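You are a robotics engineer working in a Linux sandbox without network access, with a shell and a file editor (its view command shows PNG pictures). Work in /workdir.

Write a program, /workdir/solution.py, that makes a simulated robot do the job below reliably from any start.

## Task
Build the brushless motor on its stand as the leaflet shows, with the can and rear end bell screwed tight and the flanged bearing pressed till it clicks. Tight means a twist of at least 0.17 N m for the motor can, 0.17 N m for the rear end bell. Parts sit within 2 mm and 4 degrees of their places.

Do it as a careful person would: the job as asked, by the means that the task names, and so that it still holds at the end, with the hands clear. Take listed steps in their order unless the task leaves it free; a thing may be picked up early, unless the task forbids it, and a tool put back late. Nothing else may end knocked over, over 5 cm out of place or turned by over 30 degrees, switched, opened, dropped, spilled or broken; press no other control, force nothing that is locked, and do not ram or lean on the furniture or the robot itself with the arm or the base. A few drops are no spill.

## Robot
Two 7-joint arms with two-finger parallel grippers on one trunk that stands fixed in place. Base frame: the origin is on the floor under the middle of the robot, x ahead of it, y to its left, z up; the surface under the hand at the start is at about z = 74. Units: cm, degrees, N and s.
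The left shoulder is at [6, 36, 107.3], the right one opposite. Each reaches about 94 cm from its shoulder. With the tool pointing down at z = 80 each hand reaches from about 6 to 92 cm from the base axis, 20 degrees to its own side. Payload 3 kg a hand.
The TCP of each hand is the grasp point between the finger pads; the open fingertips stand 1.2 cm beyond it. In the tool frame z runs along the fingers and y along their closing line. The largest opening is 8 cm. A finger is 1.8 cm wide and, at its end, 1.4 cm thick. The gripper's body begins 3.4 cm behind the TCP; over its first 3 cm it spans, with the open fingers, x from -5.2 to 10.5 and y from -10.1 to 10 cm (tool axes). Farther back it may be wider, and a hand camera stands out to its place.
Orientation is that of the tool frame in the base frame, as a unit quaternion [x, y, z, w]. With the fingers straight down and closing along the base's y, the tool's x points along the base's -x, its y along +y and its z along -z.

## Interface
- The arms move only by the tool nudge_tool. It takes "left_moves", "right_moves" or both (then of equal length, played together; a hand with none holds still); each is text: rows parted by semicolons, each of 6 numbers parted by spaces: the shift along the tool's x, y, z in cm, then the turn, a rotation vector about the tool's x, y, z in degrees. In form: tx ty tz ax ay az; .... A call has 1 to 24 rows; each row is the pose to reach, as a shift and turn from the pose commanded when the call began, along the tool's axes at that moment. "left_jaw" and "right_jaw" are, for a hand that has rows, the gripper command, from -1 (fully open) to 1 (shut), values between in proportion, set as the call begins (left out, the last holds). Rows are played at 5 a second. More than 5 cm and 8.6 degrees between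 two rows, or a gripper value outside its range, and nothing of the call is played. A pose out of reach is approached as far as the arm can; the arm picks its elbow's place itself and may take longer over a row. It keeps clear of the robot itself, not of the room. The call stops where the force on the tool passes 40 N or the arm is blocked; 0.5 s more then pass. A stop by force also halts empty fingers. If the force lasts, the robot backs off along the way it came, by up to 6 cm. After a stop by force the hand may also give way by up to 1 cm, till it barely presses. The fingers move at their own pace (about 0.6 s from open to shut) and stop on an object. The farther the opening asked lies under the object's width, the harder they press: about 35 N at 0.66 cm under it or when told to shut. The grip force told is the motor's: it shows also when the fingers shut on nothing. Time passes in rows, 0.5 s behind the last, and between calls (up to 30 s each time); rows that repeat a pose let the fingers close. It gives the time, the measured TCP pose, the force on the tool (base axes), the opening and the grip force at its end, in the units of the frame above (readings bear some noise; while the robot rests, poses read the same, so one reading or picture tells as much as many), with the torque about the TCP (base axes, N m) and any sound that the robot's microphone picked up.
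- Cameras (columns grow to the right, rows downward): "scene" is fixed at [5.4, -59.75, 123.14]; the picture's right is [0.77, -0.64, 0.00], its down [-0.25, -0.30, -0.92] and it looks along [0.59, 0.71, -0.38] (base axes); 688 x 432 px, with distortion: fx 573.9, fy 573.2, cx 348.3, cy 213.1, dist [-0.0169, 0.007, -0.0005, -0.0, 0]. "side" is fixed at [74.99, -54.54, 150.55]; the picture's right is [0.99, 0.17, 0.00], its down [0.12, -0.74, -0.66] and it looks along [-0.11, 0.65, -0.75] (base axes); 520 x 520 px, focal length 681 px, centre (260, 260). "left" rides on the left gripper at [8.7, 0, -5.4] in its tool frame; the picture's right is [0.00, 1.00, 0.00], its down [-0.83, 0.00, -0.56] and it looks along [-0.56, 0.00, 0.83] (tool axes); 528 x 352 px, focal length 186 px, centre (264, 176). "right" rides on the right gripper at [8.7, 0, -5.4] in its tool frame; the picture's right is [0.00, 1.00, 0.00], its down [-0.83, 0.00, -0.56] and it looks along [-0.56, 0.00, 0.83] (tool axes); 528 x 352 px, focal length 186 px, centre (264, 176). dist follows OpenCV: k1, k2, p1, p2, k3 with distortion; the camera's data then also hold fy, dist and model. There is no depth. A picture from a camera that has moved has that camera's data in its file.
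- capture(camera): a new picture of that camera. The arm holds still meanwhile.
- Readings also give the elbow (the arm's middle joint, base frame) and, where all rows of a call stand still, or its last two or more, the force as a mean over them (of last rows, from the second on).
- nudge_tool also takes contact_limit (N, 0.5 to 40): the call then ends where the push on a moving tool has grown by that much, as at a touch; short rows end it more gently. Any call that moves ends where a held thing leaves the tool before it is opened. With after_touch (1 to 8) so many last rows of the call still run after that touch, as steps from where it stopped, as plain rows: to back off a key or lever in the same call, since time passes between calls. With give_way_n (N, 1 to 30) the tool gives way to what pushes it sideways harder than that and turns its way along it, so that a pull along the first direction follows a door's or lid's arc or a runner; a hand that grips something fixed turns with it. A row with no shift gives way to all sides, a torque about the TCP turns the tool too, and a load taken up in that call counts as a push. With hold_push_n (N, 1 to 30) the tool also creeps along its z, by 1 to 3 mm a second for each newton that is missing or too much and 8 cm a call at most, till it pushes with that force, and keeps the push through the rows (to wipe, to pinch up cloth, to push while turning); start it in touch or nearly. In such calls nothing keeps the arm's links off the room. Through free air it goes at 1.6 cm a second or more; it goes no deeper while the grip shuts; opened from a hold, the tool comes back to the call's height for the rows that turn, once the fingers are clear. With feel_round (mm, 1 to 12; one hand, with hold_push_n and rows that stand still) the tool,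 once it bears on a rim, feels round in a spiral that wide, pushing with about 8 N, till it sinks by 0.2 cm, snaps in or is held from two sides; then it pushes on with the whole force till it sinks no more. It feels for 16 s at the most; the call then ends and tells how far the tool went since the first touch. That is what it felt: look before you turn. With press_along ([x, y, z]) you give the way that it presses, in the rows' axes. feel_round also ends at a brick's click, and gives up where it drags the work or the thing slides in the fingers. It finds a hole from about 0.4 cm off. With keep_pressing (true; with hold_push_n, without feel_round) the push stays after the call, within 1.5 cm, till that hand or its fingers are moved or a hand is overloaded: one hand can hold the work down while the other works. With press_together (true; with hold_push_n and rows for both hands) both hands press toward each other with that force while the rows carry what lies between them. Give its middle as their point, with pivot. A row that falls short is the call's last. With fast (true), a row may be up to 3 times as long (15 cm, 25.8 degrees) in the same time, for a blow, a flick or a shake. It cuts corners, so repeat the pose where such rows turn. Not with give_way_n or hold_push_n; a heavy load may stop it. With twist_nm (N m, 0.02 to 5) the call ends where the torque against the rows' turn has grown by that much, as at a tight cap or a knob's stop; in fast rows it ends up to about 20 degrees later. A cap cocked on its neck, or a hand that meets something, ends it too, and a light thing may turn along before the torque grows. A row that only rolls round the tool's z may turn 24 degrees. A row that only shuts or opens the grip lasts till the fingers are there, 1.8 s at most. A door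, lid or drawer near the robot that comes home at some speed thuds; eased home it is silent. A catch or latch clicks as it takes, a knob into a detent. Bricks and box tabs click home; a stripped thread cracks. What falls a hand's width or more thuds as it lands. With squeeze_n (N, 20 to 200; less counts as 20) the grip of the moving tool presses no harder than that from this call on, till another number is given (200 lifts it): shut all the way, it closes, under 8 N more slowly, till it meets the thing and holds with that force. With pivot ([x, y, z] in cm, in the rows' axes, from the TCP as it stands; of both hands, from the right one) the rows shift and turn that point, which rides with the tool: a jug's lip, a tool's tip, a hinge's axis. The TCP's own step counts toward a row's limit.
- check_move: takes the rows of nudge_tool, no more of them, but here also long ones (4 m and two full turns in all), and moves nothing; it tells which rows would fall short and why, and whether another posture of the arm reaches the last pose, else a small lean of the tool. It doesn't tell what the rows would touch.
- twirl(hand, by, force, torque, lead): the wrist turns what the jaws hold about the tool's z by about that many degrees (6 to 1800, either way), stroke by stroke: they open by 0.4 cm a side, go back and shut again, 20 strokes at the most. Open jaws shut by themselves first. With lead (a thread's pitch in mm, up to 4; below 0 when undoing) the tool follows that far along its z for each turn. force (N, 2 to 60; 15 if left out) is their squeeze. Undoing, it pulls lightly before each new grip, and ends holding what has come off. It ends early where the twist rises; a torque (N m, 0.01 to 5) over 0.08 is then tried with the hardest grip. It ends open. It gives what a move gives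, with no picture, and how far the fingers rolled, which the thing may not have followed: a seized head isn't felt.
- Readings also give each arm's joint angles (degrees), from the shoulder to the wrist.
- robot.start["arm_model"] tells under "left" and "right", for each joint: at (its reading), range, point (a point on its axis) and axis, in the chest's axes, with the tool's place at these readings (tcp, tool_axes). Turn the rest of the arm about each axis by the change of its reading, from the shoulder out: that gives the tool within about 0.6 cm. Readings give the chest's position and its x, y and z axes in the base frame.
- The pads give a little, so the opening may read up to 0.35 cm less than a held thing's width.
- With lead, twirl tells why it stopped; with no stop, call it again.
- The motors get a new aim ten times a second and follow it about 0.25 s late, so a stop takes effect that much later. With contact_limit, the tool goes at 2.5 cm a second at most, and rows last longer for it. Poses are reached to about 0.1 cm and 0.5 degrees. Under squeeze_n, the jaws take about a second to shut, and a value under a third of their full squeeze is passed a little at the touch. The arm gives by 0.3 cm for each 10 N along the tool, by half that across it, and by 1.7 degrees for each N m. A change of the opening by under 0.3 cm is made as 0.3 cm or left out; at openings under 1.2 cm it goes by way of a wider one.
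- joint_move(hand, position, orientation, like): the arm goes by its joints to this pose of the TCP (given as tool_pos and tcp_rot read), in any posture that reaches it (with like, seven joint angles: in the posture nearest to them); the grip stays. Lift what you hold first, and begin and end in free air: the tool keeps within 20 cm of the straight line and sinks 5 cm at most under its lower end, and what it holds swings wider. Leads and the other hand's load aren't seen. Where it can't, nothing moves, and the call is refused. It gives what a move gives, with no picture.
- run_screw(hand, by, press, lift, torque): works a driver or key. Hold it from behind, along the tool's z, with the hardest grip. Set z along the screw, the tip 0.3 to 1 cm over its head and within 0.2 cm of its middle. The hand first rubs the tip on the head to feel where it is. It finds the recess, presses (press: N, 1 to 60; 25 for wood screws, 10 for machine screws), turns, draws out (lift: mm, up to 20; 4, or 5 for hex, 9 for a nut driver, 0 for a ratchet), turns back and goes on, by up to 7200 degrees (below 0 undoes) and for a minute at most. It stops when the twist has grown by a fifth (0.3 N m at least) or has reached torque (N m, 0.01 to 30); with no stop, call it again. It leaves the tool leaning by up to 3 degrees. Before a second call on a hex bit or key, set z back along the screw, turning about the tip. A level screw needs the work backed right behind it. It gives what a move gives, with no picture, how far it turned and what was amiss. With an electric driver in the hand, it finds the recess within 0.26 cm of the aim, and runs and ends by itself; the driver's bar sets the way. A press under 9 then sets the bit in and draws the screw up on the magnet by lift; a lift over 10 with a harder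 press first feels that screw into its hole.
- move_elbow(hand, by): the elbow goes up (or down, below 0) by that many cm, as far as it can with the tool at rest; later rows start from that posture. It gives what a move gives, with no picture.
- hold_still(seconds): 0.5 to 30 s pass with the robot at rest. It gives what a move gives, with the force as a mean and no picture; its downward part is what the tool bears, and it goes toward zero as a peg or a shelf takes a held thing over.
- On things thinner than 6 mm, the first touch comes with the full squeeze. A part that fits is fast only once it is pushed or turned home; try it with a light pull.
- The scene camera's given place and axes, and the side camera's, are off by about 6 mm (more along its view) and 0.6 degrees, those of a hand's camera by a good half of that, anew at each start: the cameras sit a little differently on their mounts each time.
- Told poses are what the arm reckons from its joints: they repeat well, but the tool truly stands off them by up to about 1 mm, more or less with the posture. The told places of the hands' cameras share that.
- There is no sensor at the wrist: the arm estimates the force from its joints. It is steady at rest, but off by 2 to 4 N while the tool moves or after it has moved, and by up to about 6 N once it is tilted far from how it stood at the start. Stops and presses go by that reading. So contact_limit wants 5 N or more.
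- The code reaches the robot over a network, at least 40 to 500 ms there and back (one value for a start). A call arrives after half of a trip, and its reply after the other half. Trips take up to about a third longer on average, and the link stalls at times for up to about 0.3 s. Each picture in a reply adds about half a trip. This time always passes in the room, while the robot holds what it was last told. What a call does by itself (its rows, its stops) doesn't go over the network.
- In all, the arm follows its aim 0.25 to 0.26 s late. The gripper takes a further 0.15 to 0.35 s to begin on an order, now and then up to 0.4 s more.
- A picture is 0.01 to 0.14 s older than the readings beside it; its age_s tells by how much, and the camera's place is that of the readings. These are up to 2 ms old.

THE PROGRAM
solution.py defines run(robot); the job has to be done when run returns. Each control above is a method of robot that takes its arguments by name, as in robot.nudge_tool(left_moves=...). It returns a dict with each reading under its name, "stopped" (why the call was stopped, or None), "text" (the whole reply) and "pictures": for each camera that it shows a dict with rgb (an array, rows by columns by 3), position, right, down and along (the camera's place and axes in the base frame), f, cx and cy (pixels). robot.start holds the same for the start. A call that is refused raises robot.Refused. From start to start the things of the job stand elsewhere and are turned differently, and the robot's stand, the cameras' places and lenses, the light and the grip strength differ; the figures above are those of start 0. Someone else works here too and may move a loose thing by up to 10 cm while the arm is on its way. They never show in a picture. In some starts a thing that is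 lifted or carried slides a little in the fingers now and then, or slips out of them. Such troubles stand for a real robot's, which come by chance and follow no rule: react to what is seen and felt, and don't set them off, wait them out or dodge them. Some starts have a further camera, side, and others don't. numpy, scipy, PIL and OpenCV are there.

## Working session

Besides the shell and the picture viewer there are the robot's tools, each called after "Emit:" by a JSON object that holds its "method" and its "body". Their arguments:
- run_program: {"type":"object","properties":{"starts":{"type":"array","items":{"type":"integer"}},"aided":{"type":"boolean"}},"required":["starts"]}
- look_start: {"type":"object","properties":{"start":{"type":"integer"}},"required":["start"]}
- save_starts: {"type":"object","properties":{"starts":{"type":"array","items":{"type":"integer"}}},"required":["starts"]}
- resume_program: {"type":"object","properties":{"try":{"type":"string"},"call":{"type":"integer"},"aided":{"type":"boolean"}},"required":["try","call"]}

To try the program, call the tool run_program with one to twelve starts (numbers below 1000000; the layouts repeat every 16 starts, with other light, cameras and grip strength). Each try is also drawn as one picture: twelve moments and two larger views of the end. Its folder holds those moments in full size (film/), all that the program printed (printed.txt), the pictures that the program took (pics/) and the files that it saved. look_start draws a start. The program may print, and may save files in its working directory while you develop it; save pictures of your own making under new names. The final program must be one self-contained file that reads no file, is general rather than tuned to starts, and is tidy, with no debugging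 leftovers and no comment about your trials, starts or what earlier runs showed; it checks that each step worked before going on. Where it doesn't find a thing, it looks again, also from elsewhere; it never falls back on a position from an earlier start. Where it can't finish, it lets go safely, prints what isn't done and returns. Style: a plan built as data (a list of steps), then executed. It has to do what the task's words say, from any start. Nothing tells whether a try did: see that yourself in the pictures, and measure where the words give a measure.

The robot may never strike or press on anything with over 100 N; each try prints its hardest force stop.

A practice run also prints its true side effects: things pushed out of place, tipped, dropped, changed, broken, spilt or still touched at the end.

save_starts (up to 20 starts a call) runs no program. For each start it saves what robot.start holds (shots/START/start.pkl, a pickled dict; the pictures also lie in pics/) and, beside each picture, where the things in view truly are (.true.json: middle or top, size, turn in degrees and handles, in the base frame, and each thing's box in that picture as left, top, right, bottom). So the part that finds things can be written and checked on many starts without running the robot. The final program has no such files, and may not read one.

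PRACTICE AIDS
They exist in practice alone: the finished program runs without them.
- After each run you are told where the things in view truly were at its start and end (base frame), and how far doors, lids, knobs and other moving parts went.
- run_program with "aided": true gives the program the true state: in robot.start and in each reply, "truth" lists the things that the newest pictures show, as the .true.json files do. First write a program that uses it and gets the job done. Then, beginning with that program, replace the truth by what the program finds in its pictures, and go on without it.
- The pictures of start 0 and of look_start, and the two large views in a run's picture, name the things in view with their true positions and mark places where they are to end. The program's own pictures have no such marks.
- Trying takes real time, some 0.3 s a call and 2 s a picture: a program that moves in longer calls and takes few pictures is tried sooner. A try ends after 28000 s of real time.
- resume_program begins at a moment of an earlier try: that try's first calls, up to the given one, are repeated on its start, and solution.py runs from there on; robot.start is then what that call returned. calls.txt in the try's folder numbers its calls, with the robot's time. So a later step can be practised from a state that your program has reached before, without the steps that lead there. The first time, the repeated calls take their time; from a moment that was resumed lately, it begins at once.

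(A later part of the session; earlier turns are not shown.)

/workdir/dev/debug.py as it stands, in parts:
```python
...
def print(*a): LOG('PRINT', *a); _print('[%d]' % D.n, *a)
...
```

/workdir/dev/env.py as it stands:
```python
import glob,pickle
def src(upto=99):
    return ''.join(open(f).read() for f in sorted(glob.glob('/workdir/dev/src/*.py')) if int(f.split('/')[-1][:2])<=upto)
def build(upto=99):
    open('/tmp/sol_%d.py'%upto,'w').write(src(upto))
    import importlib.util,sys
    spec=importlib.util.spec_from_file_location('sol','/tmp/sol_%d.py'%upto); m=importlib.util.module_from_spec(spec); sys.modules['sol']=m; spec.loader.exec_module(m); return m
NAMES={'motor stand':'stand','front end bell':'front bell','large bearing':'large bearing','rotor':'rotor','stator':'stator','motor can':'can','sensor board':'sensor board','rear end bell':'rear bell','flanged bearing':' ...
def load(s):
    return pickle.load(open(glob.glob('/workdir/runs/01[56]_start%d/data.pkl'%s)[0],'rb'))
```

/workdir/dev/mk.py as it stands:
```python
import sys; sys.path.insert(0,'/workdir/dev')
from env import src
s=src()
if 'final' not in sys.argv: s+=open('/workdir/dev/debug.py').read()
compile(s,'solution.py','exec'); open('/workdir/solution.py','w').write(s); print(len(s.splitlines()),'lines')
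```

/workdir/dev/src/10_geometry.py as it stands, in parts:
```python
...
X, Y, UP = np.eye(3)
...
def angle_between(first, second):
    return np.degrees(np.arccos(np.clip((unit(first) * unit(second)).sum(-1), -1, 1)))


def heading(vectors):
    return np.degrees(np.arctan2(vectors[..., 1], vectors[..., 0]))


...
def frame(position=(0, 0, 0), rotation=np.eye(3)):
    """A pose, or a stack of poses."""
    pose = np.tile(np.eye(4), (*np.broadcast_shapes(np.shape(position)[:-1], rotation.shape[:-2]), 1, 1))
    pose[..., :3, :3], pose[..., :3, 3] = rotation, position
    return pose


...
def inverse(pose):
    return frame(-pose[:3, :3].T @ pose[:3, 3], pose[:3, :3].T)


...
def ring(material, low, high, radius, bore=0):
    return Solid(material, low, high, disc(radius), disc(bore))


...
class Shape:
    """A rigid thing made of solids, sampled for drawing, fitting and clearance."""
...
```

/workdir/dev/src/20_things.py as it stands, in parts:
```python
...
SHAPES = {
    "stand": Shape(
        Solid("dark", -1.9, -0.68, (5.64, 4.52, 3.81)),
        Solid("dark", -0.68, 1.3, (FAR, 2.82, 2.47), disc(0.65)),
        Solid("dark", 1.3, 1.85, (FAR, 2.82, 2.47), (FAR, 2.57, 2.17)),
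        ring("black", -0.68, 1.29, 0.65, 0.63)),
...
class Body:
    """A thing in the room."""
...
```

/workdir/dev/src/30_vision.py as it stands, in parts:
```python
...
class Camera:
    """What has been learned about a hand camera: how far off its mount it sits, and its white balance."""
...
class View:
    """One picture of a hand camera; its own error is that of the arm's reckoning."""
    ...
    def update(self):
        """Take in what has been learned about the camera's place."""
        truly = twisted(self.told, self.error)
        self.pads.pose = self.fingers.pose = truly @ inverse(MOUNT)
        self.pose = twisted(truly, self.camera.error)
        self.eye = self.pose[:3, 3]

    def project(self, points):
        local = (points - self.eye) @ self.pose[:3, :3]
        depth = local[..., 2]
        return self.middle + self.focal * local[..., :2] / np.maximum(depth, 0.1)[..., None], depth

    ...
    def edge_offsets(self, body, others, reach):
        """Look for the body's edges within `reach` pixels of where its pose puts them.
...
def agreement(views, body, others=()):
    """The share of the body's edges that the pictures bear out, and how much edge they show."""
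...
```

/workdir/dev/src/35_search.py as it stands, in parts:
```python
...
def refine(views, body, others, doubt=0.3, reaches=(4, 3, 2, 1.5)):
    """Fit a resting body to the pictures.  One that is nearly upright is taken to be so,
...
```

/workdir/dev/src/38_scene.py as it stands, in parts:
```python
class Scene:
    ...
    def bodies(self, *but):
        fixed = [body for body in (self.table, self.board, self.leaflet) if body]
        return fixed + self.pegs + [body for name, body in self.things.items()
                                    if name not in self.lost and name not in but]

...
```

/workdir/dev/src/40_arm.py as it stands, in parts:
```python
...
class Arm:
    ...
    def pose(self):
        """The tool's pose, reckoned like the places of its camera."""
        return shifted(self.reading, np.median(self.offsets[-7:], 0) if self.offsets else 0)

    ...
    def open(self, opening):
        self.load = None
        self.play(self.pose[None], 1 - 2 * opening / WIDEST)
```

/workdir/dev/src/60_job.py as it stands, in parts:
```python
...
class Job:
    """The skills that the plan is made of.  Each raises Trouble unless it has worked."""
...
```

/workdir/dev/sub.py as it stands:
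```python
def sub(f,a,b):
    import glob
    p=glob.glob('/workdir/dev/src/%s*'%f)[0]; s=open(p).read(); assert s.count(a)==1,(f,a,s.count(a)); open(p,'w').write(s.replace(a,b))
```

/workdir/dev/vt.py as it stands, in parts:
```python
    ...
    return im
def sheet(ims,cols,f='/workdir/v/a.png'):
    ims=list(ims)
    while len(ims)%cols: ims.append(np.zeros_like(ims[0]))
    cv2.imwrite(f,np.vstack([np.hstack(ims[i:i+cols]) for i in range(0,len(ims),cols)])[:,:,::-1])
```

```bash
cd /workdir/runs/021_start1; ls | head -30 | tr '\n' ' '; head -60 log.txt | cut -c1-190
```

```text
calls.txt film film.png log.txt pics printed.txt solution.py state_022.pkl state_030.pkl state_052.pkl state_074.pkl state_096.pkl state_118.pkl v004.jpg v004.pkl v007.jpg v007.pkl v009.jpg v009.pkl v011.jpg v011.pkl v014.jpg v014.pkl v017.jpg v017.pkl v019.jpg v019.pkl v022.jpg v022.pkl v026.jpg 0 ===== survey cpu 1
1   . l rows 11 {'left_jaw': -1.0} [39.98, 39.93, 103.99] f [0.6, 0.6, 0.5] mz 0.04 w 8.01 t 2.8 
2   . r rows 6 {'right_jaw': -1.0} [40.04, -39.99, 104.0] f [1.7, -1.1, -1.3] mz -0.02 w 8.01 t 4.5 
3   . l rows 12 {'left_jaw': -1.0} [50.01, 15.05, 103.99] f [1.1, 0.4, 0.1] mz -0.04 w 8.01 t 7.5 
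5   . l rows 12 {'left_jaw': -1.0} [40.12, 40.13, 104.1] f [0.0, -0.4, -0.3] mz -0.05 w 8.01 t 10.6 
6   . r rows 11 {'right_jaw': -1.0} [50.0, -15.02, 103.89] f [0.1, -1.9, -0.4] mz -0.06 w 8.01 t 13.4 
8   . r rows 9 {'right_jaw': -1.0} [43.95, -17.4, 92.03] f [1.1, 0.0, -1.3] mz 0.02 w 8.01 t 16.3 
10   . r rows 16 {'right_jaw': -1.0} [50.92, -20.31, 91.99] f [1.2, 0.9, -1.7] mz -0.04 w 8.01 t 20.2 
12   . r rows 13 {'right_jaw': -1.0} [50.93, -16.6, 92.03] f [1.9, -1.3, -1.1] mz -0.04 w 8.01 t 23.5 
13   . r rows 12 {'right_jaw': -1.0} [50.96, -13.36, 91.96] f [1.3, -2.3, -1.4] mz 0.03 w 8.01 t 26.5 
15   . r rows 17 {'right_jaw': -1.0} [40.04, -39.95, 104.15] f [2.8, 1.0, -1.1] mz -0.11 w 8.01 t 30.6 
16   . l rows 19 {'left_jaw': -1.0} [44.17, 4.77, 92.14] f [-0.2, -0.3, 0.3] mz 0.02 w 8.01 t 35.0 
18   . l rows 16 {'left_jaw': -1.0} [51.01, 7.72, 92.06] f [0.8, 0.4, 0.3] mz -0.05 w 8.01 t 38.9 
20   . l rows 13 {'left_jaw': -1.0} [51.1, 5.02, 92.04] f [1.8, 0.5, 1.3] mz -0.01 w 8.01 t 42.1 
21   . l rows 12 {'left_jaw': -1.0} [51.16, 3.28, 91.99] f [-0.4, 1.2, 0.3] mz -0.09 w 8.01 t 45.1 
22 seek: lost set()
22     can est [ 60.37 -15.33  77.23] tilt 89.3 ERR [-0.03  0.07 -0.07] true tilt 90
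22     front bell est [48.84 14.24 75.66] tilt 0.0 ERR [-0.06  0.04  0.06] true tilt 0
22     rear bell est [ 38.69 -21.26  75.72] tilt 0.0 ERR [-0.01 -0.06  0.02] true tilt 0
22     stator est [ 38.93 -12.65  77.22] tilt 0.0 ERR [-0.07 -0.05  0.02] true tilt 0
22     stand est [58.02  0.6  76.74] tilt 0.0 ERR [-0.08  0.    0.04] true tilt 0
22     rotor est [45.46  3.07 79.83] tilt 0.0 ERR [-0.04 -0.03  0.03] true tilt 0
22     sensor board est [ 55.46 -23.25  75.94] tilt 0.0 ERR [-0.04  0.05  0.04] true tilt 0
22     large bearing est [54.82 10.74 75.72] tilt 0.0 ERR [-0.08  0.04  0.02] true tilt 0
22     flanged bearing est [ 45.93 -23.42  75.69] tilt 0.0 ERR [-0.07 -0.02 -0.01] true tilt 0
22 ===== make_room cpu 23
22 ===== put_in front bell cpu 24
22 PICK front bell right pitch 0 lean 0 to [58.02  0.6  79.24] True
23   . l rows 20 {'left_jaw': -1.0} [39.97, 40.09, 104.0] f [0.0, 0.4, 1.0] mz -0.13 w 8.01 t 73.3 
24   . r rows 18 {'right_jaw': -0.49} [46.15, -2.47, 104.01] f [2.3, -0.3, -2.5] mz -0.06 w 6.01 t 77.7 
25   . r rows 18 {'right_jaw': -0.49} [49.02, 14.14, 83.07] f [1.4, 0.5, -0.5] mz 0.04 w 6.01 t 81.8 
26 sight True front bell est [48.91 14.39 75.63] tilt 0.0 ERR [0.01 0.19 0.03] true tilt 0 ['0.90/258']
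27   . r rows 7 {'contact_limit': 8} [48.93, 14.35, 80.12] f [0.3, 0.8, -1.3] mz -0.04 w 6.01 t 84.1 
28 sight True front bell est [48.89 14.37 75.63] tilt 0.0 ERR [-0.01  0.17  0.03] true tilt 0 ['0.95/227']
29   . r rows 7 {'contact_limit': 8} [48.97, 14.35, 77.03] f [1.3, 0.6, 0.7] mz 0.0 w 6.01 t 86.3 
30 sight False front bell est [48.89 14.37 75.63] tilt 0.0 ERR [-0.01  0.17  0.03] true tilt 0 ['0.88/220']
30 LOST front bell
30 PRINT Trouble: the front bell is not where it was
30 ===== recover cpu 26
31   . r rows 1 {'right_jaw': -0.8} [48.96, 14.36, 77.04] f [1.4, 0.7, 0.7] mz -0.01 w 7.2 t 87.8 
32   . r rows 6 {} [48.94, 14.36, 83.03] f [3.6, 0.4, -2.3] mz -0.03 w 7.2 t 89.6 
32 ===== put_in front bell cpu 26
33   . r rows 16 {'right_jaw': -1.0} [46.28, -1.52, 92.09] f [1.9, 0.7, 0.1] mz 0.0 w 8.01 t 93.4 
34   . r rows 15 {'right_jaw': -1.0} [43.7, -17.38, 92.11] f [-0.5, 1.2, -1.4] mz -0.07 w 8.01 t 97.0 
36   . r rows 16 {'right_jaw': -1.0} [50.64, -20.4, 92.03] f [1.2, -0.5, -0.4] mz -0.04 w 8.01 t 100.9 
38   . r rows 13 {'right_jaw': -1.0} [50.66, -16.58, 92.01] f [2.5, -1.7, -2.4] mz 0.02 w 8.01 t 104.3 
39   . r rows 12 {'right_jaw': -1.0} [50.59, -13.47, 92.06] f [0.8, -0.5, 0.1] mz -0.09 w 8.01 t 107.3 
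41   . r rows 16 {'right_jaw': -1.0} [40.15, -40.13, 103.98] f [1.8, 0.4, -0.9] mz -0.1 w 8.01 t 111.3 
42   . l rows 19 {'left_jaw': -1.0} [43.73, 4.67, 92.19] f [1.2, 0.2, 0.2] mz -0.03 w 8.01 t 115.7 
44   . l rows 16 {'left_jaw': -1.0} [50.66, 7.71, 91.98] f [0.8, 0.3, -0.9] mz 0.0 w 8.01 t 119.6 
46   . l rows 13 {'left_jaw': -1.0} [50.84, 5.23, 91.97] f [0.9, 0.9, 1.0] mz -0.05 w 8.01 t 123.0 
47   . l rows 12 {'left_jaw': -1.0} [50.86, 3.23, 91.98] f [1.3, 1.0, 0.9] mz 0.01 w 8.01 t 126.0 
48 seek: lost set()
48 PICK front bell right pitch 0 lean 0 to [58.02  0.6  79.24] True
49   . l rows 20 {'left_jaw': -1.0} [40.16, 40.14, 103.94] f [0.8, 0.3, 0.3] mz -0.08 w 8.01 t 136.7 
50   . r rows 18 {'right_jaw': -0.49} [46.26, -2.57, 103.93] f [2.8, -1.5, -2.2] mz -0.06 w 6.01 t 140.9 
51   . r rows 17 {'right_jaw': -0.49} [48.99, 14.16, 83.29] f [2.2, -0.2, -1.5] mz 0.11 w 6.01 t 146.1 
52 sight False front bell est [48.85 14.14 75.68] tilt 0.0 ERR [-0.05 -0.06  0.08] true tilt 0 ['0.21/266']
52 LOST front bell
52 PRINT Trouble: the front bell is not where it was
```

```bash
cd /workdir/dev; cat vt.py; cat > pm.py <<'EOF'
"""post-mortem helpers"""
from env import *
S=build(89); globals().update({k:v for k,v in vars(S).items() if k[:2]!="__"})
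import sys,time,os
np.set_printoptions(precision=2,suppress=True,linewidth=200)
def rundir(r): return sorted(glob.glob('/workdir/runs/%s*'%r))[-1]
def view(r,n):
    d=pickle.load(open('%s/v%03d.pkl'%(rundir(r),n),'rb')); rgb=cv2.imread('%s/v%03d.jpg'%(rundir(r),n))[:,:,::-1].copy()
    c=Camera(); c.error,c.gain=d['error'],d['gain']; T=d['told']
    v=View(dict(rgb=rgb,position=T[:3,3],right=T[:3,0],down=T[:3,1],along=T[:3,2],f=d['f'],cx=d['middle'][0]+.5,cy=d['middle'][1]+.5),c,d['width']); v.d=d; return v
class R: pass
def state(r,tag=None):
    fs=sorted(glob.glob(rundir(r)+'/state_%s*.pkl'%('' if tag is None else '%03d'%tag)))
    st=pickle.load(open(fs[0],'rb')); rb=R(); rb.start=st['start']; j=Job(rb); sc=j.scene
    sc.board=Body('board',SHAPES['board'],st['board']); sc.leaflet=None if st['leaflet'] is None else Body('leaflet',SHAPES['leaflet'],st['leaflet']); sc.table_sides=st['sides']
    sc.things={n:Body(n,SHAPES[n],p) for n,p in st['things'].items()}; sc.built=st['built']; sc.lost=st['lost']
    sc.pegs=[Body('peg',Shape(ring('other',0,h,r_)),p) for p,h,r_ in st['pegs']]
    for a,(e,g),(rd,w,o) in zip(j.arms,st['cams'],st['arms']): a.camera.error,a.camera.gain,a.reading,a.width,a.offsets=e,g,rd,w,o
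    j.truth=st['truth']; return j
def at(j,v):
    for n,p in v.d['things'].items():
        j.scene.things.setdefault(n,Body(n,SHAPES[n],p)).pose=p
def overlay(v,bodies,others,around=None,half=70,zoom=3):
    c=v.project(around if around is not None else bodies[0].centre)[0].round().astype(int) if bodies or around is not None else np.array([264,176])
    x0,y0=np.clip(c-half,0,v.size-2*half)
    im=cv2.resize(v.rgb[y0:y0+2*half,x0:x0+2*half,::-1].copy(),None,fx=zoom,fy=zoom,interpolation=cv2.INTER_CUBIC)
    for b in bodies:
        pts,_,off,ln,cl=v.edge_offsets(b,others,2)
        for p,o,k in zip(v.project(pts)[0] if len(pts) else [],off,cl):
            q=((p-(x0,y0)+.5)*zoom).astype(int); cv2.circle(im,tuple(int(x) for x in q),1,(0,255,0) if abs(o)<1 and k>.3 else (0,0,255),-1)
    return im
def sheet(ims,cols=3):
    while len(ims)%cols: ims.append(np.zeros_like(ims[0]))
    cv2.imwrite('/workdir/v/a.png',np.vstack([np.hstack(ims[i:i+cols]) for i in range(0,len(ims),cols)]))
EOF
cat > /tmp/a.py <<'EOF'
import sys; sys.path.insert(0,'/workdir/dev')
from pm import *
j=state('021',22); sc=j.scene; ims=[]
for n in (28,30,52):
    v=view('021',n); at(j,v); b=sc.things['front bell']; t=Body(b.name,b.shape,b.pose); o=sc.bodies(b.name)
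    print(b.centre,heading(b.pose[:3,0]),agreement([v],t,o))
    refine([v],t,o,doubt=0.2,reaches=(6,4,2,1.5)); print('  ->',t.centre,heading(t.pose[:3,0]),angle_between(t.axis,UP),agreement([v],t,o))
    ims.append(overlay(v,[t],o))
sheet(ims)
EOF
python /tmp/a.py
```

```text
from env import *
S=build(39); globals().update(vars(S))
def mkviews(d,tags=None):
    cams={}; V=[]
    for v in d['views']:
        h=v['hand']; r=v['read']
        if h not in cams:
            T=frame(r[h+'_tool_pos'],Rotation.from_quat(r[h+'_tcp_rot']).as_matrix())
            cams[h]=Camera()
        if tags and v['tag'] not in tags: continue
        w=View(v['pic'],cams[h],r[h+'_gripper_width']); w.tag=v['tag']; w.hand=h; w.truth={NAMES.get(t['name'],t['name']):t for t in v['truth']}; V.append(w)
    return cams,V
def truebodies(V):
    T={}
    for v in V: T.update(v.truth)
    B={}
    for n,t in T.items():
        if n not in SHAPES: continue
        c=np.array(t['centre']); R=turn(UP*t['yaw'])
        if n=='board': c[2]=74.8; R=turn(UP*(t['yaw']+90))
        B[n]=Body(n,SHAPES[n],frame(c,R)); B[n].tilt=t['tilt']
    return B
def draw(view,bodies,others=(),centre=None,half=60,px=480,reach=2):
    c=view.project(bodies[0].centre if centre is None else centre)[0]; s=px/2/half
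    M=np.array([[s,0,px/2-s*c[0]],[0,s,px/2-s*c[1]]])
    im=cv2.warpAffine((255*(view.rgb/255.)**.7).astype(np.uint8),M,(px,px),flags=cv2.INTER_CUBIC)
    for b in bodies:
        P,sl,off,ln,cl=view.edge_offsets(b,list(bodies)+list(others),reach)
        for p,o,k in zip(view.project(P)[0],off,cl):
            q=(p-c)*s+px/2
            if abs(q).max()<5000: cv2.circle(im,(int(q[0]*16),int(q[1]*16)),18,(0,255,0) if k>.25 and abs(o)<.5 else (255,255,0) if k>.25 else (255,0,255),-1,cv2.LINE_AA,4)
    return im
def sheet(ims,cols,f='/workdir/v/a.png'):
    ims=list(ims)
    while len(ims)%cols: ims.append(np.zeros_like(ims[0]))
    cv2.imwrite(f,np.vstack([np.hstack(ims[i:i+cols]) for i in range(0,len(ims),cols)])[:,:,::-1])
[48.91 14.39 75.63] 177.2889491736238 (np.float64(0.8993173434107765), np.float64(226.6089255890316))
  -> [48.89 14.37 75.63] 177.15723322055794 0.00021735876486028715 (np.float64(0.8984111499884885), np.float64(226.61194168874803))
[48.89 14.37 75.63] 177.553763911236 (np.float64(0.8181818181780992), np.float64(220.0))
  -> [48.85 14.35 75.61] -178.98314537835296 0.44932260338849195 (np.float64(0.6666666665925925), np.float64(9.0))
[48.85 14.14 75.68] -3.1410943923724375 (np.float64(0.1953958888013358), np.float64(265.9476141117905))
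  -> [48.87 14.41 75.6 ] 2.744963258000408 0.9513862171377289 (np.float64(0.020427417704359734), np.float64(6.0))
```

View /workdir/v/a.png

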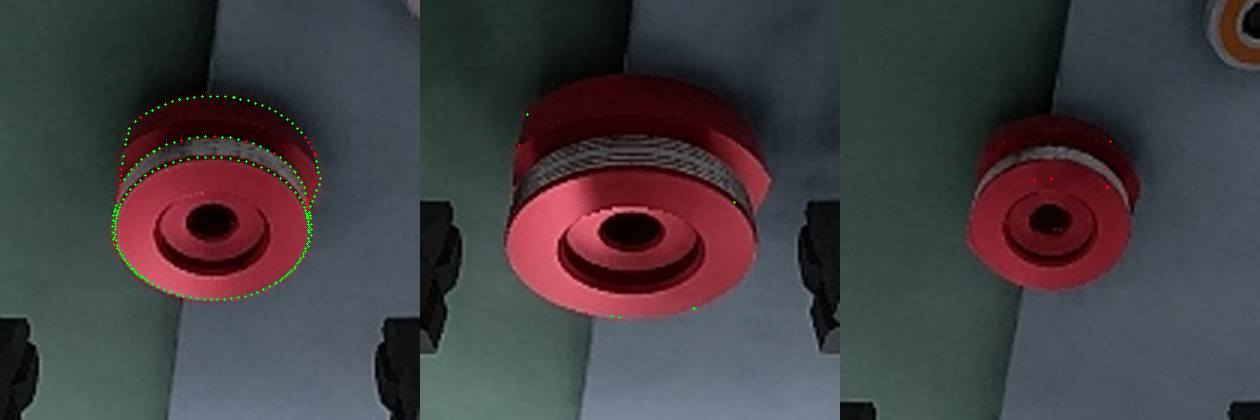

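```bash
cd /workdir/dev; python - <<'EOF'
from sub import sub
sub('10','''def inverse(pose):
    return frame(-pose[:3, :3].T @ pose[:3, 3], pose[:3, :3].T)
''','''def inverse(poses):
    return np.linalg.inv(poses)
''')
sub('50','np.linalg.inv(tools)','inverse(tools)')
EOF
python mk.py
```

```text
1722 lines
```

Emit:
{"method": "run_program", "body": {"starts": [1], "aided": true}}

```text
start 1: the program ran to its end; ended at 230 s after 151 calls; force stops 0; side effects: none; picture: runs/022_start1/film.png
truly, at the start (base frame, cm): motor stand middle [58.1, 0.6, 76.7], turned 95.0 degrees; front end bell middle [48.9, 14.2, 75.6], turned 177.0 degrees; large bearing middle [54.9, 10.7, 75.7], turned -89.0 degrees; rotor middle [45.5, 3.1, 79.8], turned -89.0 degrees; stator middle [39.0, -12.6, 77.2], turned 52.0 degrees; sensor board middle [55.5, -23.3, 75.9], turned -89.0 degrees; motor can middle [60.4, -15.4, 77.3], turned -1.0 degrees; rear end bell middle [38.7, -21.2, 75.7], turned -127.0 degrees; flanged bearing middle [46.0, -23.4, 75.7], turned -89.0 degrees; blue parts board middle [47.7, -6.4, 75.6], turned -89.0 degrees; motor leaflet middle [79.5, -11.4, 87.3], turned -91.0 degrees
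truly, at the end (base frame, cm): motor stand middle [58.1, 0.6, 76.7], turned 95.0 degrees; front end bell middle [58.1, 0.2, 79.1], turned 93.0 degrees; large bearing middle [54.9, 10.7, 75.7], turned -89.0 degrees; rotor middle [45.5, 3.1, 79.8], turned -89.0 degrees; stator middle [39.0, -12.6, 77.2], turned 52.0 degrees; sensor board middle [55.5, -23.3, 75.9], turned -89.0 degrees; motor can middle [60.7, -15.4, 77.3], turned 3.0 degrees; rear end bell middle [38.7, -21.2, 75.7], turned -127.0 degrees; flanged bearing middle [46.0, -23.4, 75.7], turned -89.0 degrees
[48] Trouble: the front bell does not sit right
[73] Trouble: the front bell does not sit right
[97] Trouble: the front bell does not sit right
[123] Trouble: the front bell does not sit right
[148] Trouble: the front bell does not sit right
[151] Not done: set the front end bell in the stand; put in the large bearing; put in the rotor; lower the stator over it; put on the motor can; screw the motor can tight; lay the sensor board on; put on the rear end bell; screw the rear end bell tight; put in the flanged bearing; press the flanged bearing till it clicks; take the hands away
```

```bash
cd /workdir/runs/022_start1; awk '$1>=23 && $1<=73' log.txt | cut -c1-200
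```

```text
23   . l rows 20 {'left_jaw': -1.0} [39.91, 40.06, 103.94] f [1.6, 0.7, -0.6] mz -0.09 w 8.01 t 72.7 
24   . r rows 18 {'right_jaw': -0.49} [46.21, -2.47, 104.01] f [2.6, 0.3, 0.1] mz -0.02 w 6.01 t 76.9 
25   . r rows 17 {'right_jaw': -0.49} [49.03, 14.14, 83.1] f [0.7, 0.2, -2.4] mz -0.09 w 6.01 t 80.9 
26 sight True front bell est [48.87 14.38 75.63] tilt 0.0 ERR [-0.03  0.18  0.03] true tilt 0 ['0.91/261']
27   . r rows 7 {'contact_limit': 8} [48.85, 14.36, 80.04] f [1.8, -0.7, 0.0] mz 0.01 w 6.01 t 83.1 
28 sight True front bell est [48.9  14.38 75.64] tilt 0.0 ERR [-0.    0.18  0.04] true tilt 0 ['0.91/229']
29   . r rows 6 {'contact_limit': 8} [48.97, 14.38, 77.07] f [1.1, 0.5, -0.9] mz 0.0 w 6.01 t 85.2 
30 sight True front bell est [48.92 14.34 75.66] tilt 0.0 ERR [0.02 0.14 0.06] true tilt 0 ['0.91/222']
31   . r rows 2 {} [48.96, 14.24, 77.1] f [1.9, 1.3, 0.9] mz -0.04 w 6.01 t 86.4 
32   . r rows 2 {} [48.95, 14.24, 77.1] f [0.3, 0.3, -0.5] mz -0.03 w 6.01 t 87.4 
33   . r rows 2 {} [48.99, 14.36, 77.09] f [2.5, 0.5, -1.0] mz -0.06 w 6.01 t 88.5 
34   . r rows 1 {'squeeze_n': 25, 'right_jaw': 1} [48.96, 14.36, 77.09] f [1.2, 0.4, -1.5] mz -0.06 w 4.0 t 90.2 
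35   . r rows 4 {} [48.95, 14.34, 79.1] f [0.9, -1.3, -2.2] mz -0.01 w 4.0 t 91.6 
36   . r rows 15 {} [57.97, 0.55, 82.33] f [2.4, -0.4, -2.1] mz -0.12 w 4.0 t 95.2 
37 motor True stand est [58.06  0.39 76.85] tilt 0.0 ERR [-0.04 -0.21  0.15] true tilt 0 ['0.54/117']
37 load front bell est [57.93  0.61 80.92] tilt 0.2 ERR [0.03 0.11 0.02] true tilt 0 hold [-0.04 -0.    1.41] ['0.96/163']
38   . r rows 2 {} [58.15, 0.33, 82.33] f [2.3, 0.0, -0.9] mz -0.03 w 4.0 t 96.5 
39   . r rows 2 {} [58.13, 0.32, 82.31] f [2.8, 1.1, -2.4] mz -0.12 w 4.0 t 97.5 
40   . r rows 2 {} [58.07, 0.32, 82.33] f [1.5, -0.9, -1.3] mz 0.0 w 4.0 t 98.5 
41   . r rows 2 {'contact_limit': 6} [58.11, 0.35, 81.45] f [1.9, -1.5, -1.8] mz 0.01 w 4.0 t 99.5 
42 motor True stand est [58.08  0.39 76.85] tilt 0.0 ERR [-0.02 -0.21  0.15] true tilt 0 ['0.55/92']
42 load front bell est [58.07  0.38 80.02] tilt 0.6 ERR [-0.03  0.08  0.02] true tilt 1 hold [-0.02  0.01  1.43] ['0.94/163']
43   . r rows 2 {} [58.1, 0.34, 81.46] f [2.1, -0.3, -0.9] mz -0.05 w 4.0 t 100.7 
44   . r rows 1 {'contact_limit': 6} [58.11, 0.33, 81.45] f [2.1, -0.3, -0.9] mz -0.04 w 4.0 t 101.5 
45   . r rows 6 {'contact_limit': 6} [58.1, 0.42, 80.58] f [2.8, 0.2, -1.0] mz 0.02 w 4.0 t 103.3 stopped in row 6 (right hand): TOUCH; 
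46   . r rows 1 {'right_jaw': -0.49} [58.1, 0.42, 80.57] f [3.0, 0.2, -1.3] mz 0.03 w 6.01 t 104.4 
47   . r rows 6 {} [58.15, 0.34, 86.56] f [1.3, 0.5, -2.9] mz -0.12 w 6.01 t 106.2 
48 motor True stand est [58.06  0.42 76.9 ] tilt 0.0 ERR [-0.04 -0.18  0.2 ] true tilt 0 ['0.55/122']
48 SEATED False front bell est [58.12  0.42 79.21] tilt 6.0 ERR [0.02 0.12 0.11] true tilt 7 ['0.95/232'] [58.1, 0.3, 79.1]
48 PRINT Trouble: the front bell does not sit right
48 ===== recover cpu 26
49   . r rows 1 {'right_jaw': -0.8} [58.15, 0.34, 86.55] f [1.3, 0.5, -2.9] mz -0.12 w 7.2 t 107.4 
50   . r rows 6 {} [58.19, 0.43, 92.61] f [1.7, 0.7, -3.8] mz -0.05 w 7.2 t 109.2 
50 ===== put_in front bell cpu 26
50 PICK front bell right pitch 0 lean 6 to [58.06  0.42 79.4 ] True
51   . r rows 8 {'right_jaw': -0.49} [58.09, 1.09, 86.55] f [1.3, -0.4, -0.8] mz 0.1 w 5.9 t 112.4 
52 sight True front bell est [58.1   0.4  79.25] tilt 6.9 ERR [0.   0.1  0.15] true tilt 7 ['0.93/253']
53   . r rows 6 {'contact_limit': 8} [58.1, 0.98, 83.58] f [1.9, -1.2, -1.0] mz -0.03 w 5.9 t 114.5 
54 sight True front bell est [58.09  0.38 79.18] tilt 6.9 ERR [-0.01  0.08  0.08] true tilt 7 ['0.97/213']
55   . r rows 7 {'contact_limit': 8} [58.06, 0.53, 80.61] f [1.1, -0.6, -2.5] mz 0.04 w 5.9 t 117.0 
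56 sight True front bell est [58.1   0.42 79.16] tilt 6.8 ERR [-0.    0.12  0.06] true tilt 7 ['0.94/204']
57   . r rows 2 {} [58.17, 0.58, 80.61] f [1.9, -0.4, -1.7] mz -0.03 w 5.9 t 118.2 
58   . r rows 2 {} [58.14, 0.55, 80.58] f [1.1, -1.1, -3.5] mz -0.06 w 5.9 t 119.2 
59   . r rows 1 {'squeeze_n': 25, 'right_jaw': 1} [58.14, 0.55, 80.58] f [1.1, -1.2, -3.4] mz -0.05 w 4.03 t 120.9 
60   . r rows 4 {} [58.14, 0.49, 82.52] f [0.3, 2.2, -4.5] mz 0.03 w 4.03 t 122.3 
61   . r rows 5 {} [58.08, 0.42, 82.48] f [1.7, 0.8, -1.3] mz 0.0 w 4.03 t 123.8 
62 motor True stand est [58.08  0.3  76.91] tilt 0.0 ERR [-0.02 -0.3   0.21] true tilt 0 ['0.66/110']
62 load front bell est [58.06  0.45 81.03] tilt 0.1 ERR [-0.04  0.05  0.03] true tilt 0 hold [-0.   -0.02  1.44] ['0.95/158']
63   . r rows 2 {} [58.11, 0.27, 82.47] f [1.4, 1.0, -1.6] mz -0.09 w 4.03 t 125.1 
64   . r rows 2 {'contact_limit': 6} [58.14, 0.27, 81.56] f [1.6, -1.4, -0.3] mz -0.02 w 4.03 t 126.1 
65 motor True stand est [58.08  0.29 76.9 ] tilt 0.0 ERR [-0.02 -0.31  0.2 ] true tilt 0 ['0.76/99']
65 load front bell est [58.11  0.3  80.11] tilt 0.2 ERR [0.01 0.   0.01] true tilt 0 hold [-0.01 -0.01  1.43] ['0.92/159']
66   . r rows 2 {} [58.1, 0.29, 81.57] f [1.6, -2.4, -2.1] mz 0.03 w 4.03 t 127.4 
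67   . r rows 2 {} [58.1, 0.29, 81.57] f [2.5, -1.0, -2.6] mz 0.08 w 4.03 t 128.4 
68   . r rows 2 {} [58.12, 0.15, 81.54] f [0.7, -0.4, -3.1] mz -0.05 w 4.03 t 129.3 
69   . r rows 1 {'contact_limit': 6} [58.09, 0.3, 81.61] f [0.9, -0.6, -1.7] mz -0.13 w 4.03 t 130.1 
70   . r rows 7 {'contact_limit': 6} [58.14, 0.35, 80.58] f [1.8, -2.0, -1.1] mz -0.01 w 4.03 t 132.2 stopped in row 7 (right hand): TOUCH; 
71   . r rows 1 {'right_jaw': -0.49} [58.09, 0.27, 80.57] f [1.5, 0.1, -1.6] mz 0.01 w 6.03 t 133.3 
72   . r rows 6 {} [58.15, 0.25, 86.58] f [-0.1, 0.4, -1.6] mz -0.07 w 6.03 t 135.1 
73 motor True stand est [58.08  0.26 76.92] tilt 0.0 ERR [-0.02 -0.34  0.22] true tilt 0 ['0.66/118']
73 SEATED False front bell est [58.09  0.29 79.18] tilt 6.0 ERR [-0.01  0.09  0.08] true tilt 7 ['0.95/221'] [58.1, 0.2, 79.1]
73 PRINT Trouble: the front bell does not sit right
73 ===== recover cpu 28
```

```bash
cat > /tmp/a.py <<'EOF'
import sys; sys.path.insert(0,'/workdir/dev')
from pm import *
j=state('022',22); sc=j.scene; ims=[]; st=sc.things['stand'].pose
for n in (37,48):
    v=view('022',n); at(j,v); b=sc.things['stand']; b.pose=st
    ims.append(overlay(v,[b],sc.bodies(),half=100,zoom=3))
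    ims[-1]=(255*(ims[-1]/255.)**.55).astype(np.uint8)
sheet(ims,2)
EOF
python /tmp/a.py
```

```text
(no output)
```

View /workdir/v/a.png

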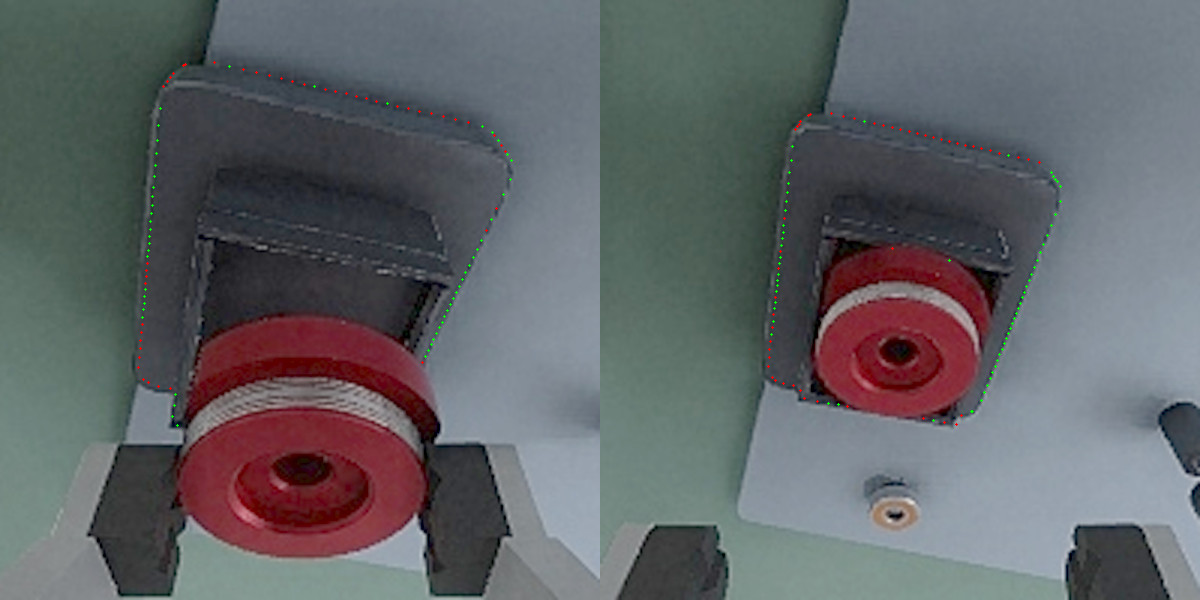

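```bash
cd /workdir; python - <<'EOF'
import pickle,cv2,numpy as np
d=pickle.load(open('runs/017_start1/data.pkl','rb'))
print([v['tag'] for v in d['views']][:12]); print([t for t in d['views'][0]['truth'] if 'stand' in t['name']])
ims=[]
for v in d['views'][:3]:
    im=v['pic']['rgb'][40:290,140:390]
    ims.append(cv2.resize((255*(im/255.)**.55).astype(np.uint8),None,fx=2.2,fy=2.2,interpolation=cv2.INTER_CUBIC)[:,:,::-1])
cv2.imwrite('v/a.png',np.hstack(ims))
EOF
cat dev/t10.py | head -50
```

```text
from vt import *
import sys,time
np.set_printoptions(precision=2,suppress=True,linewidth=200)
ims=[]
for a in sys.argv[1:]:
  s,name=a.split(':'); s=int(s); print('==',a)
  d=load(s); cams,V=mkviews(d,['over','A','B','D']); P,C=pickle.load(open('/tmp/found%d.pkl'%s,'rb'))
  for h,c in cams.items(): c.error,c.gain=C[h]
  for v in V: v.update()
  B={n:Body(n,SHAPES[n],p) for n,p in P.items()}; T=truebodies(V)
  ev=Evidence(V); ev.confine(ev.table_sides()); ev.explain(B['leaflet']); table=Body('table',SHAPES['table'],frame((60,0,74)))
  kn=[b for n,b in B.items() if n in list(MARKS)[:list(MARKS).index(name)]]
  ev.explain(*kn); O=[table,B['board'],B['leaflet']]+kn
  shape=SHAPES[name]; pat=pattern_of(shape); halo=0.3 + 0.15 * shape.radius
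  print('true',T[name].centre,T[name].tilt,ev.score(pat,T[name].pose[None],halo),agreement(V,T[name],O))
  for rots,h in resting_poses(name):
    for spot in ev.spots(MARKS[name],BOARD_LEVEL+h,.6*shape.radius,5):
        poses=np.array([frame(spot,r) for r in rots]); sc=ev.score(pat,poses,halo)
        c,p=ev.climb(pat,poses[sc.argmax()],(.6,.6,.35,8,8,10),halo)
        print(spot,'%.2f -> %.2f'%(sc.max(),c),p[:3,3],p[:3,2],could_rest(Body(name,shape,p),O,1))
        if np.linalg.norm(p[:3,3]-T[name].centre)<1.5:
            for g in guises(Body(name,shape,p)):
                b=Body(name,shape,g); refine(V,b,O); print('      ',b.centre,b.axis,np.round(agreement(V,b,O),2),ev.score(pat,b.pose[None],halo),could_rest(b,O,.5))
  vs=sorted([v for v in V if v.within(v.project(T[name].centre)[0],0)],key=lambda v:np.linalg.norm(v.eye-T[name].centre))[:4]
  ims+=[draw(v,[B.get(name,T[name])],O,half=186*shape.extent*1.5/v.project(T[name].centre)[1],px=300) for v in vs]+[np.zeros((300,300,3),np.uint8)]*(4-len(vs))
sheet(ims,4)Traceback (most recent call last):
  File "<stdin>", line 2, in <module>
FileNotFoundError: [Errno 2] No such file or directory: 'runs/017_start1/data.pkl'
```

View /workdir/v/a.png

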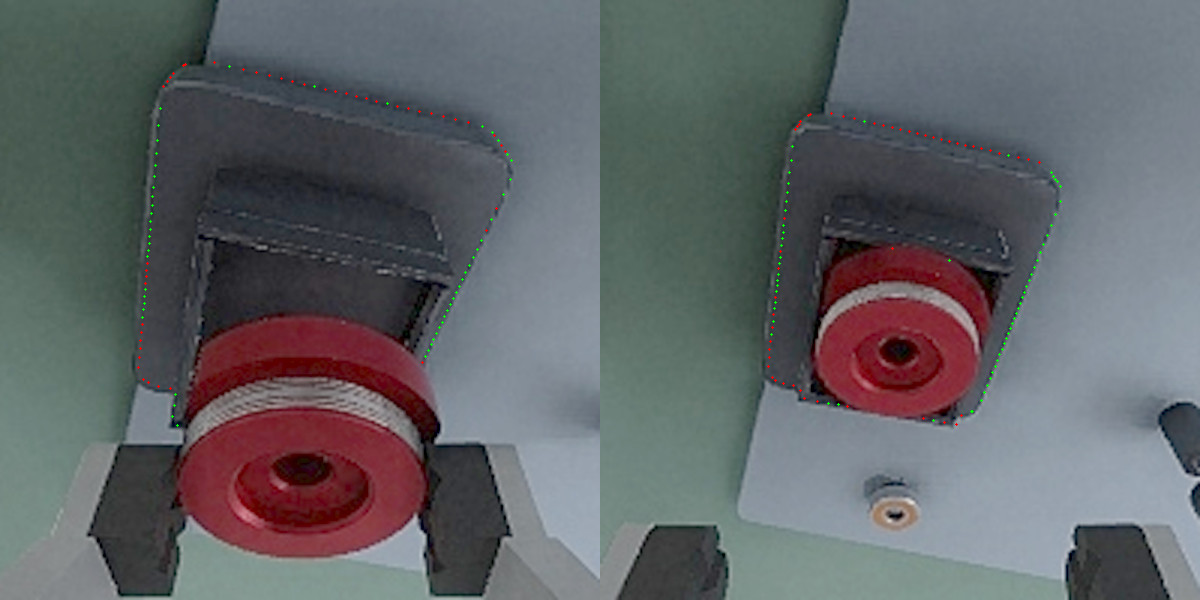

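```bash
cd /workdir; ls runs/*/data.pkl | tr '\n' ' '; python - <<'EOF'
import pickle,cv2,numpy as np,glob
f=[f for f in glob.glob('runs/01[789]*/data.pkl')+glob.glob('runs/020*/data.pkl')][0]; print(f)
d=pickle.load(open(f,'rb'))
print([v['tag'] for v in d['views']][:12]); print([t for t in d['views'][0]['truth'] if 'stand' in t['name']])
ims=[]
for v in d['views'][:3]:
    im=v['pic']['rgb'][40:290,140:390]
    ims.append(cv2.resize((255*(im/255.)**.55).astype(np.uint8),None,fx=2.2,fy=2.2,interpolation=cv2.INTER_CUBIC)[:,:,::-1])
cv2.imwrite('v/a.png',np.hstack(ims))
EOF
```

```text
runs/015_start0/data.pkl runs/015_start1/data.pkl runs/015_start6/data.pkl runs/015_start9/data.pkl runs/016_start10/data.pkl runs/016_start11/data.pkl runs/016_start12/data.pkl runs/016_start13/data.pkl runs/016_start14/data.pkl runs/016_start15/data.pkl runs/016_start2/data.pkl runs/016_start3/data.pkl runs/016_start4/data.pkl runs/016_start5/data.pkl runs/016_start7/data.pkl runs/016_start8/data.pkl runs/018_start1/data.pkl runs/018_start1/data.pkl
['stand ring', 'stand ring', 'stand ring', 'front end bell at', 'front end bell held', 'front end bell above', 'front end bell down', 'front end bell ring', 'front end bell ring', 'front end bell ring', 'large bearing at', 'large bearing held']
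[{'name': 'motor stand', 'centre': [58.1, 0.6, 76.7], 'size': [9.0, 7.6, 3.8], 'yaw': 95.0, 'tilt': 0, 'foot_top_z': [74.8, 78.6]}]
```

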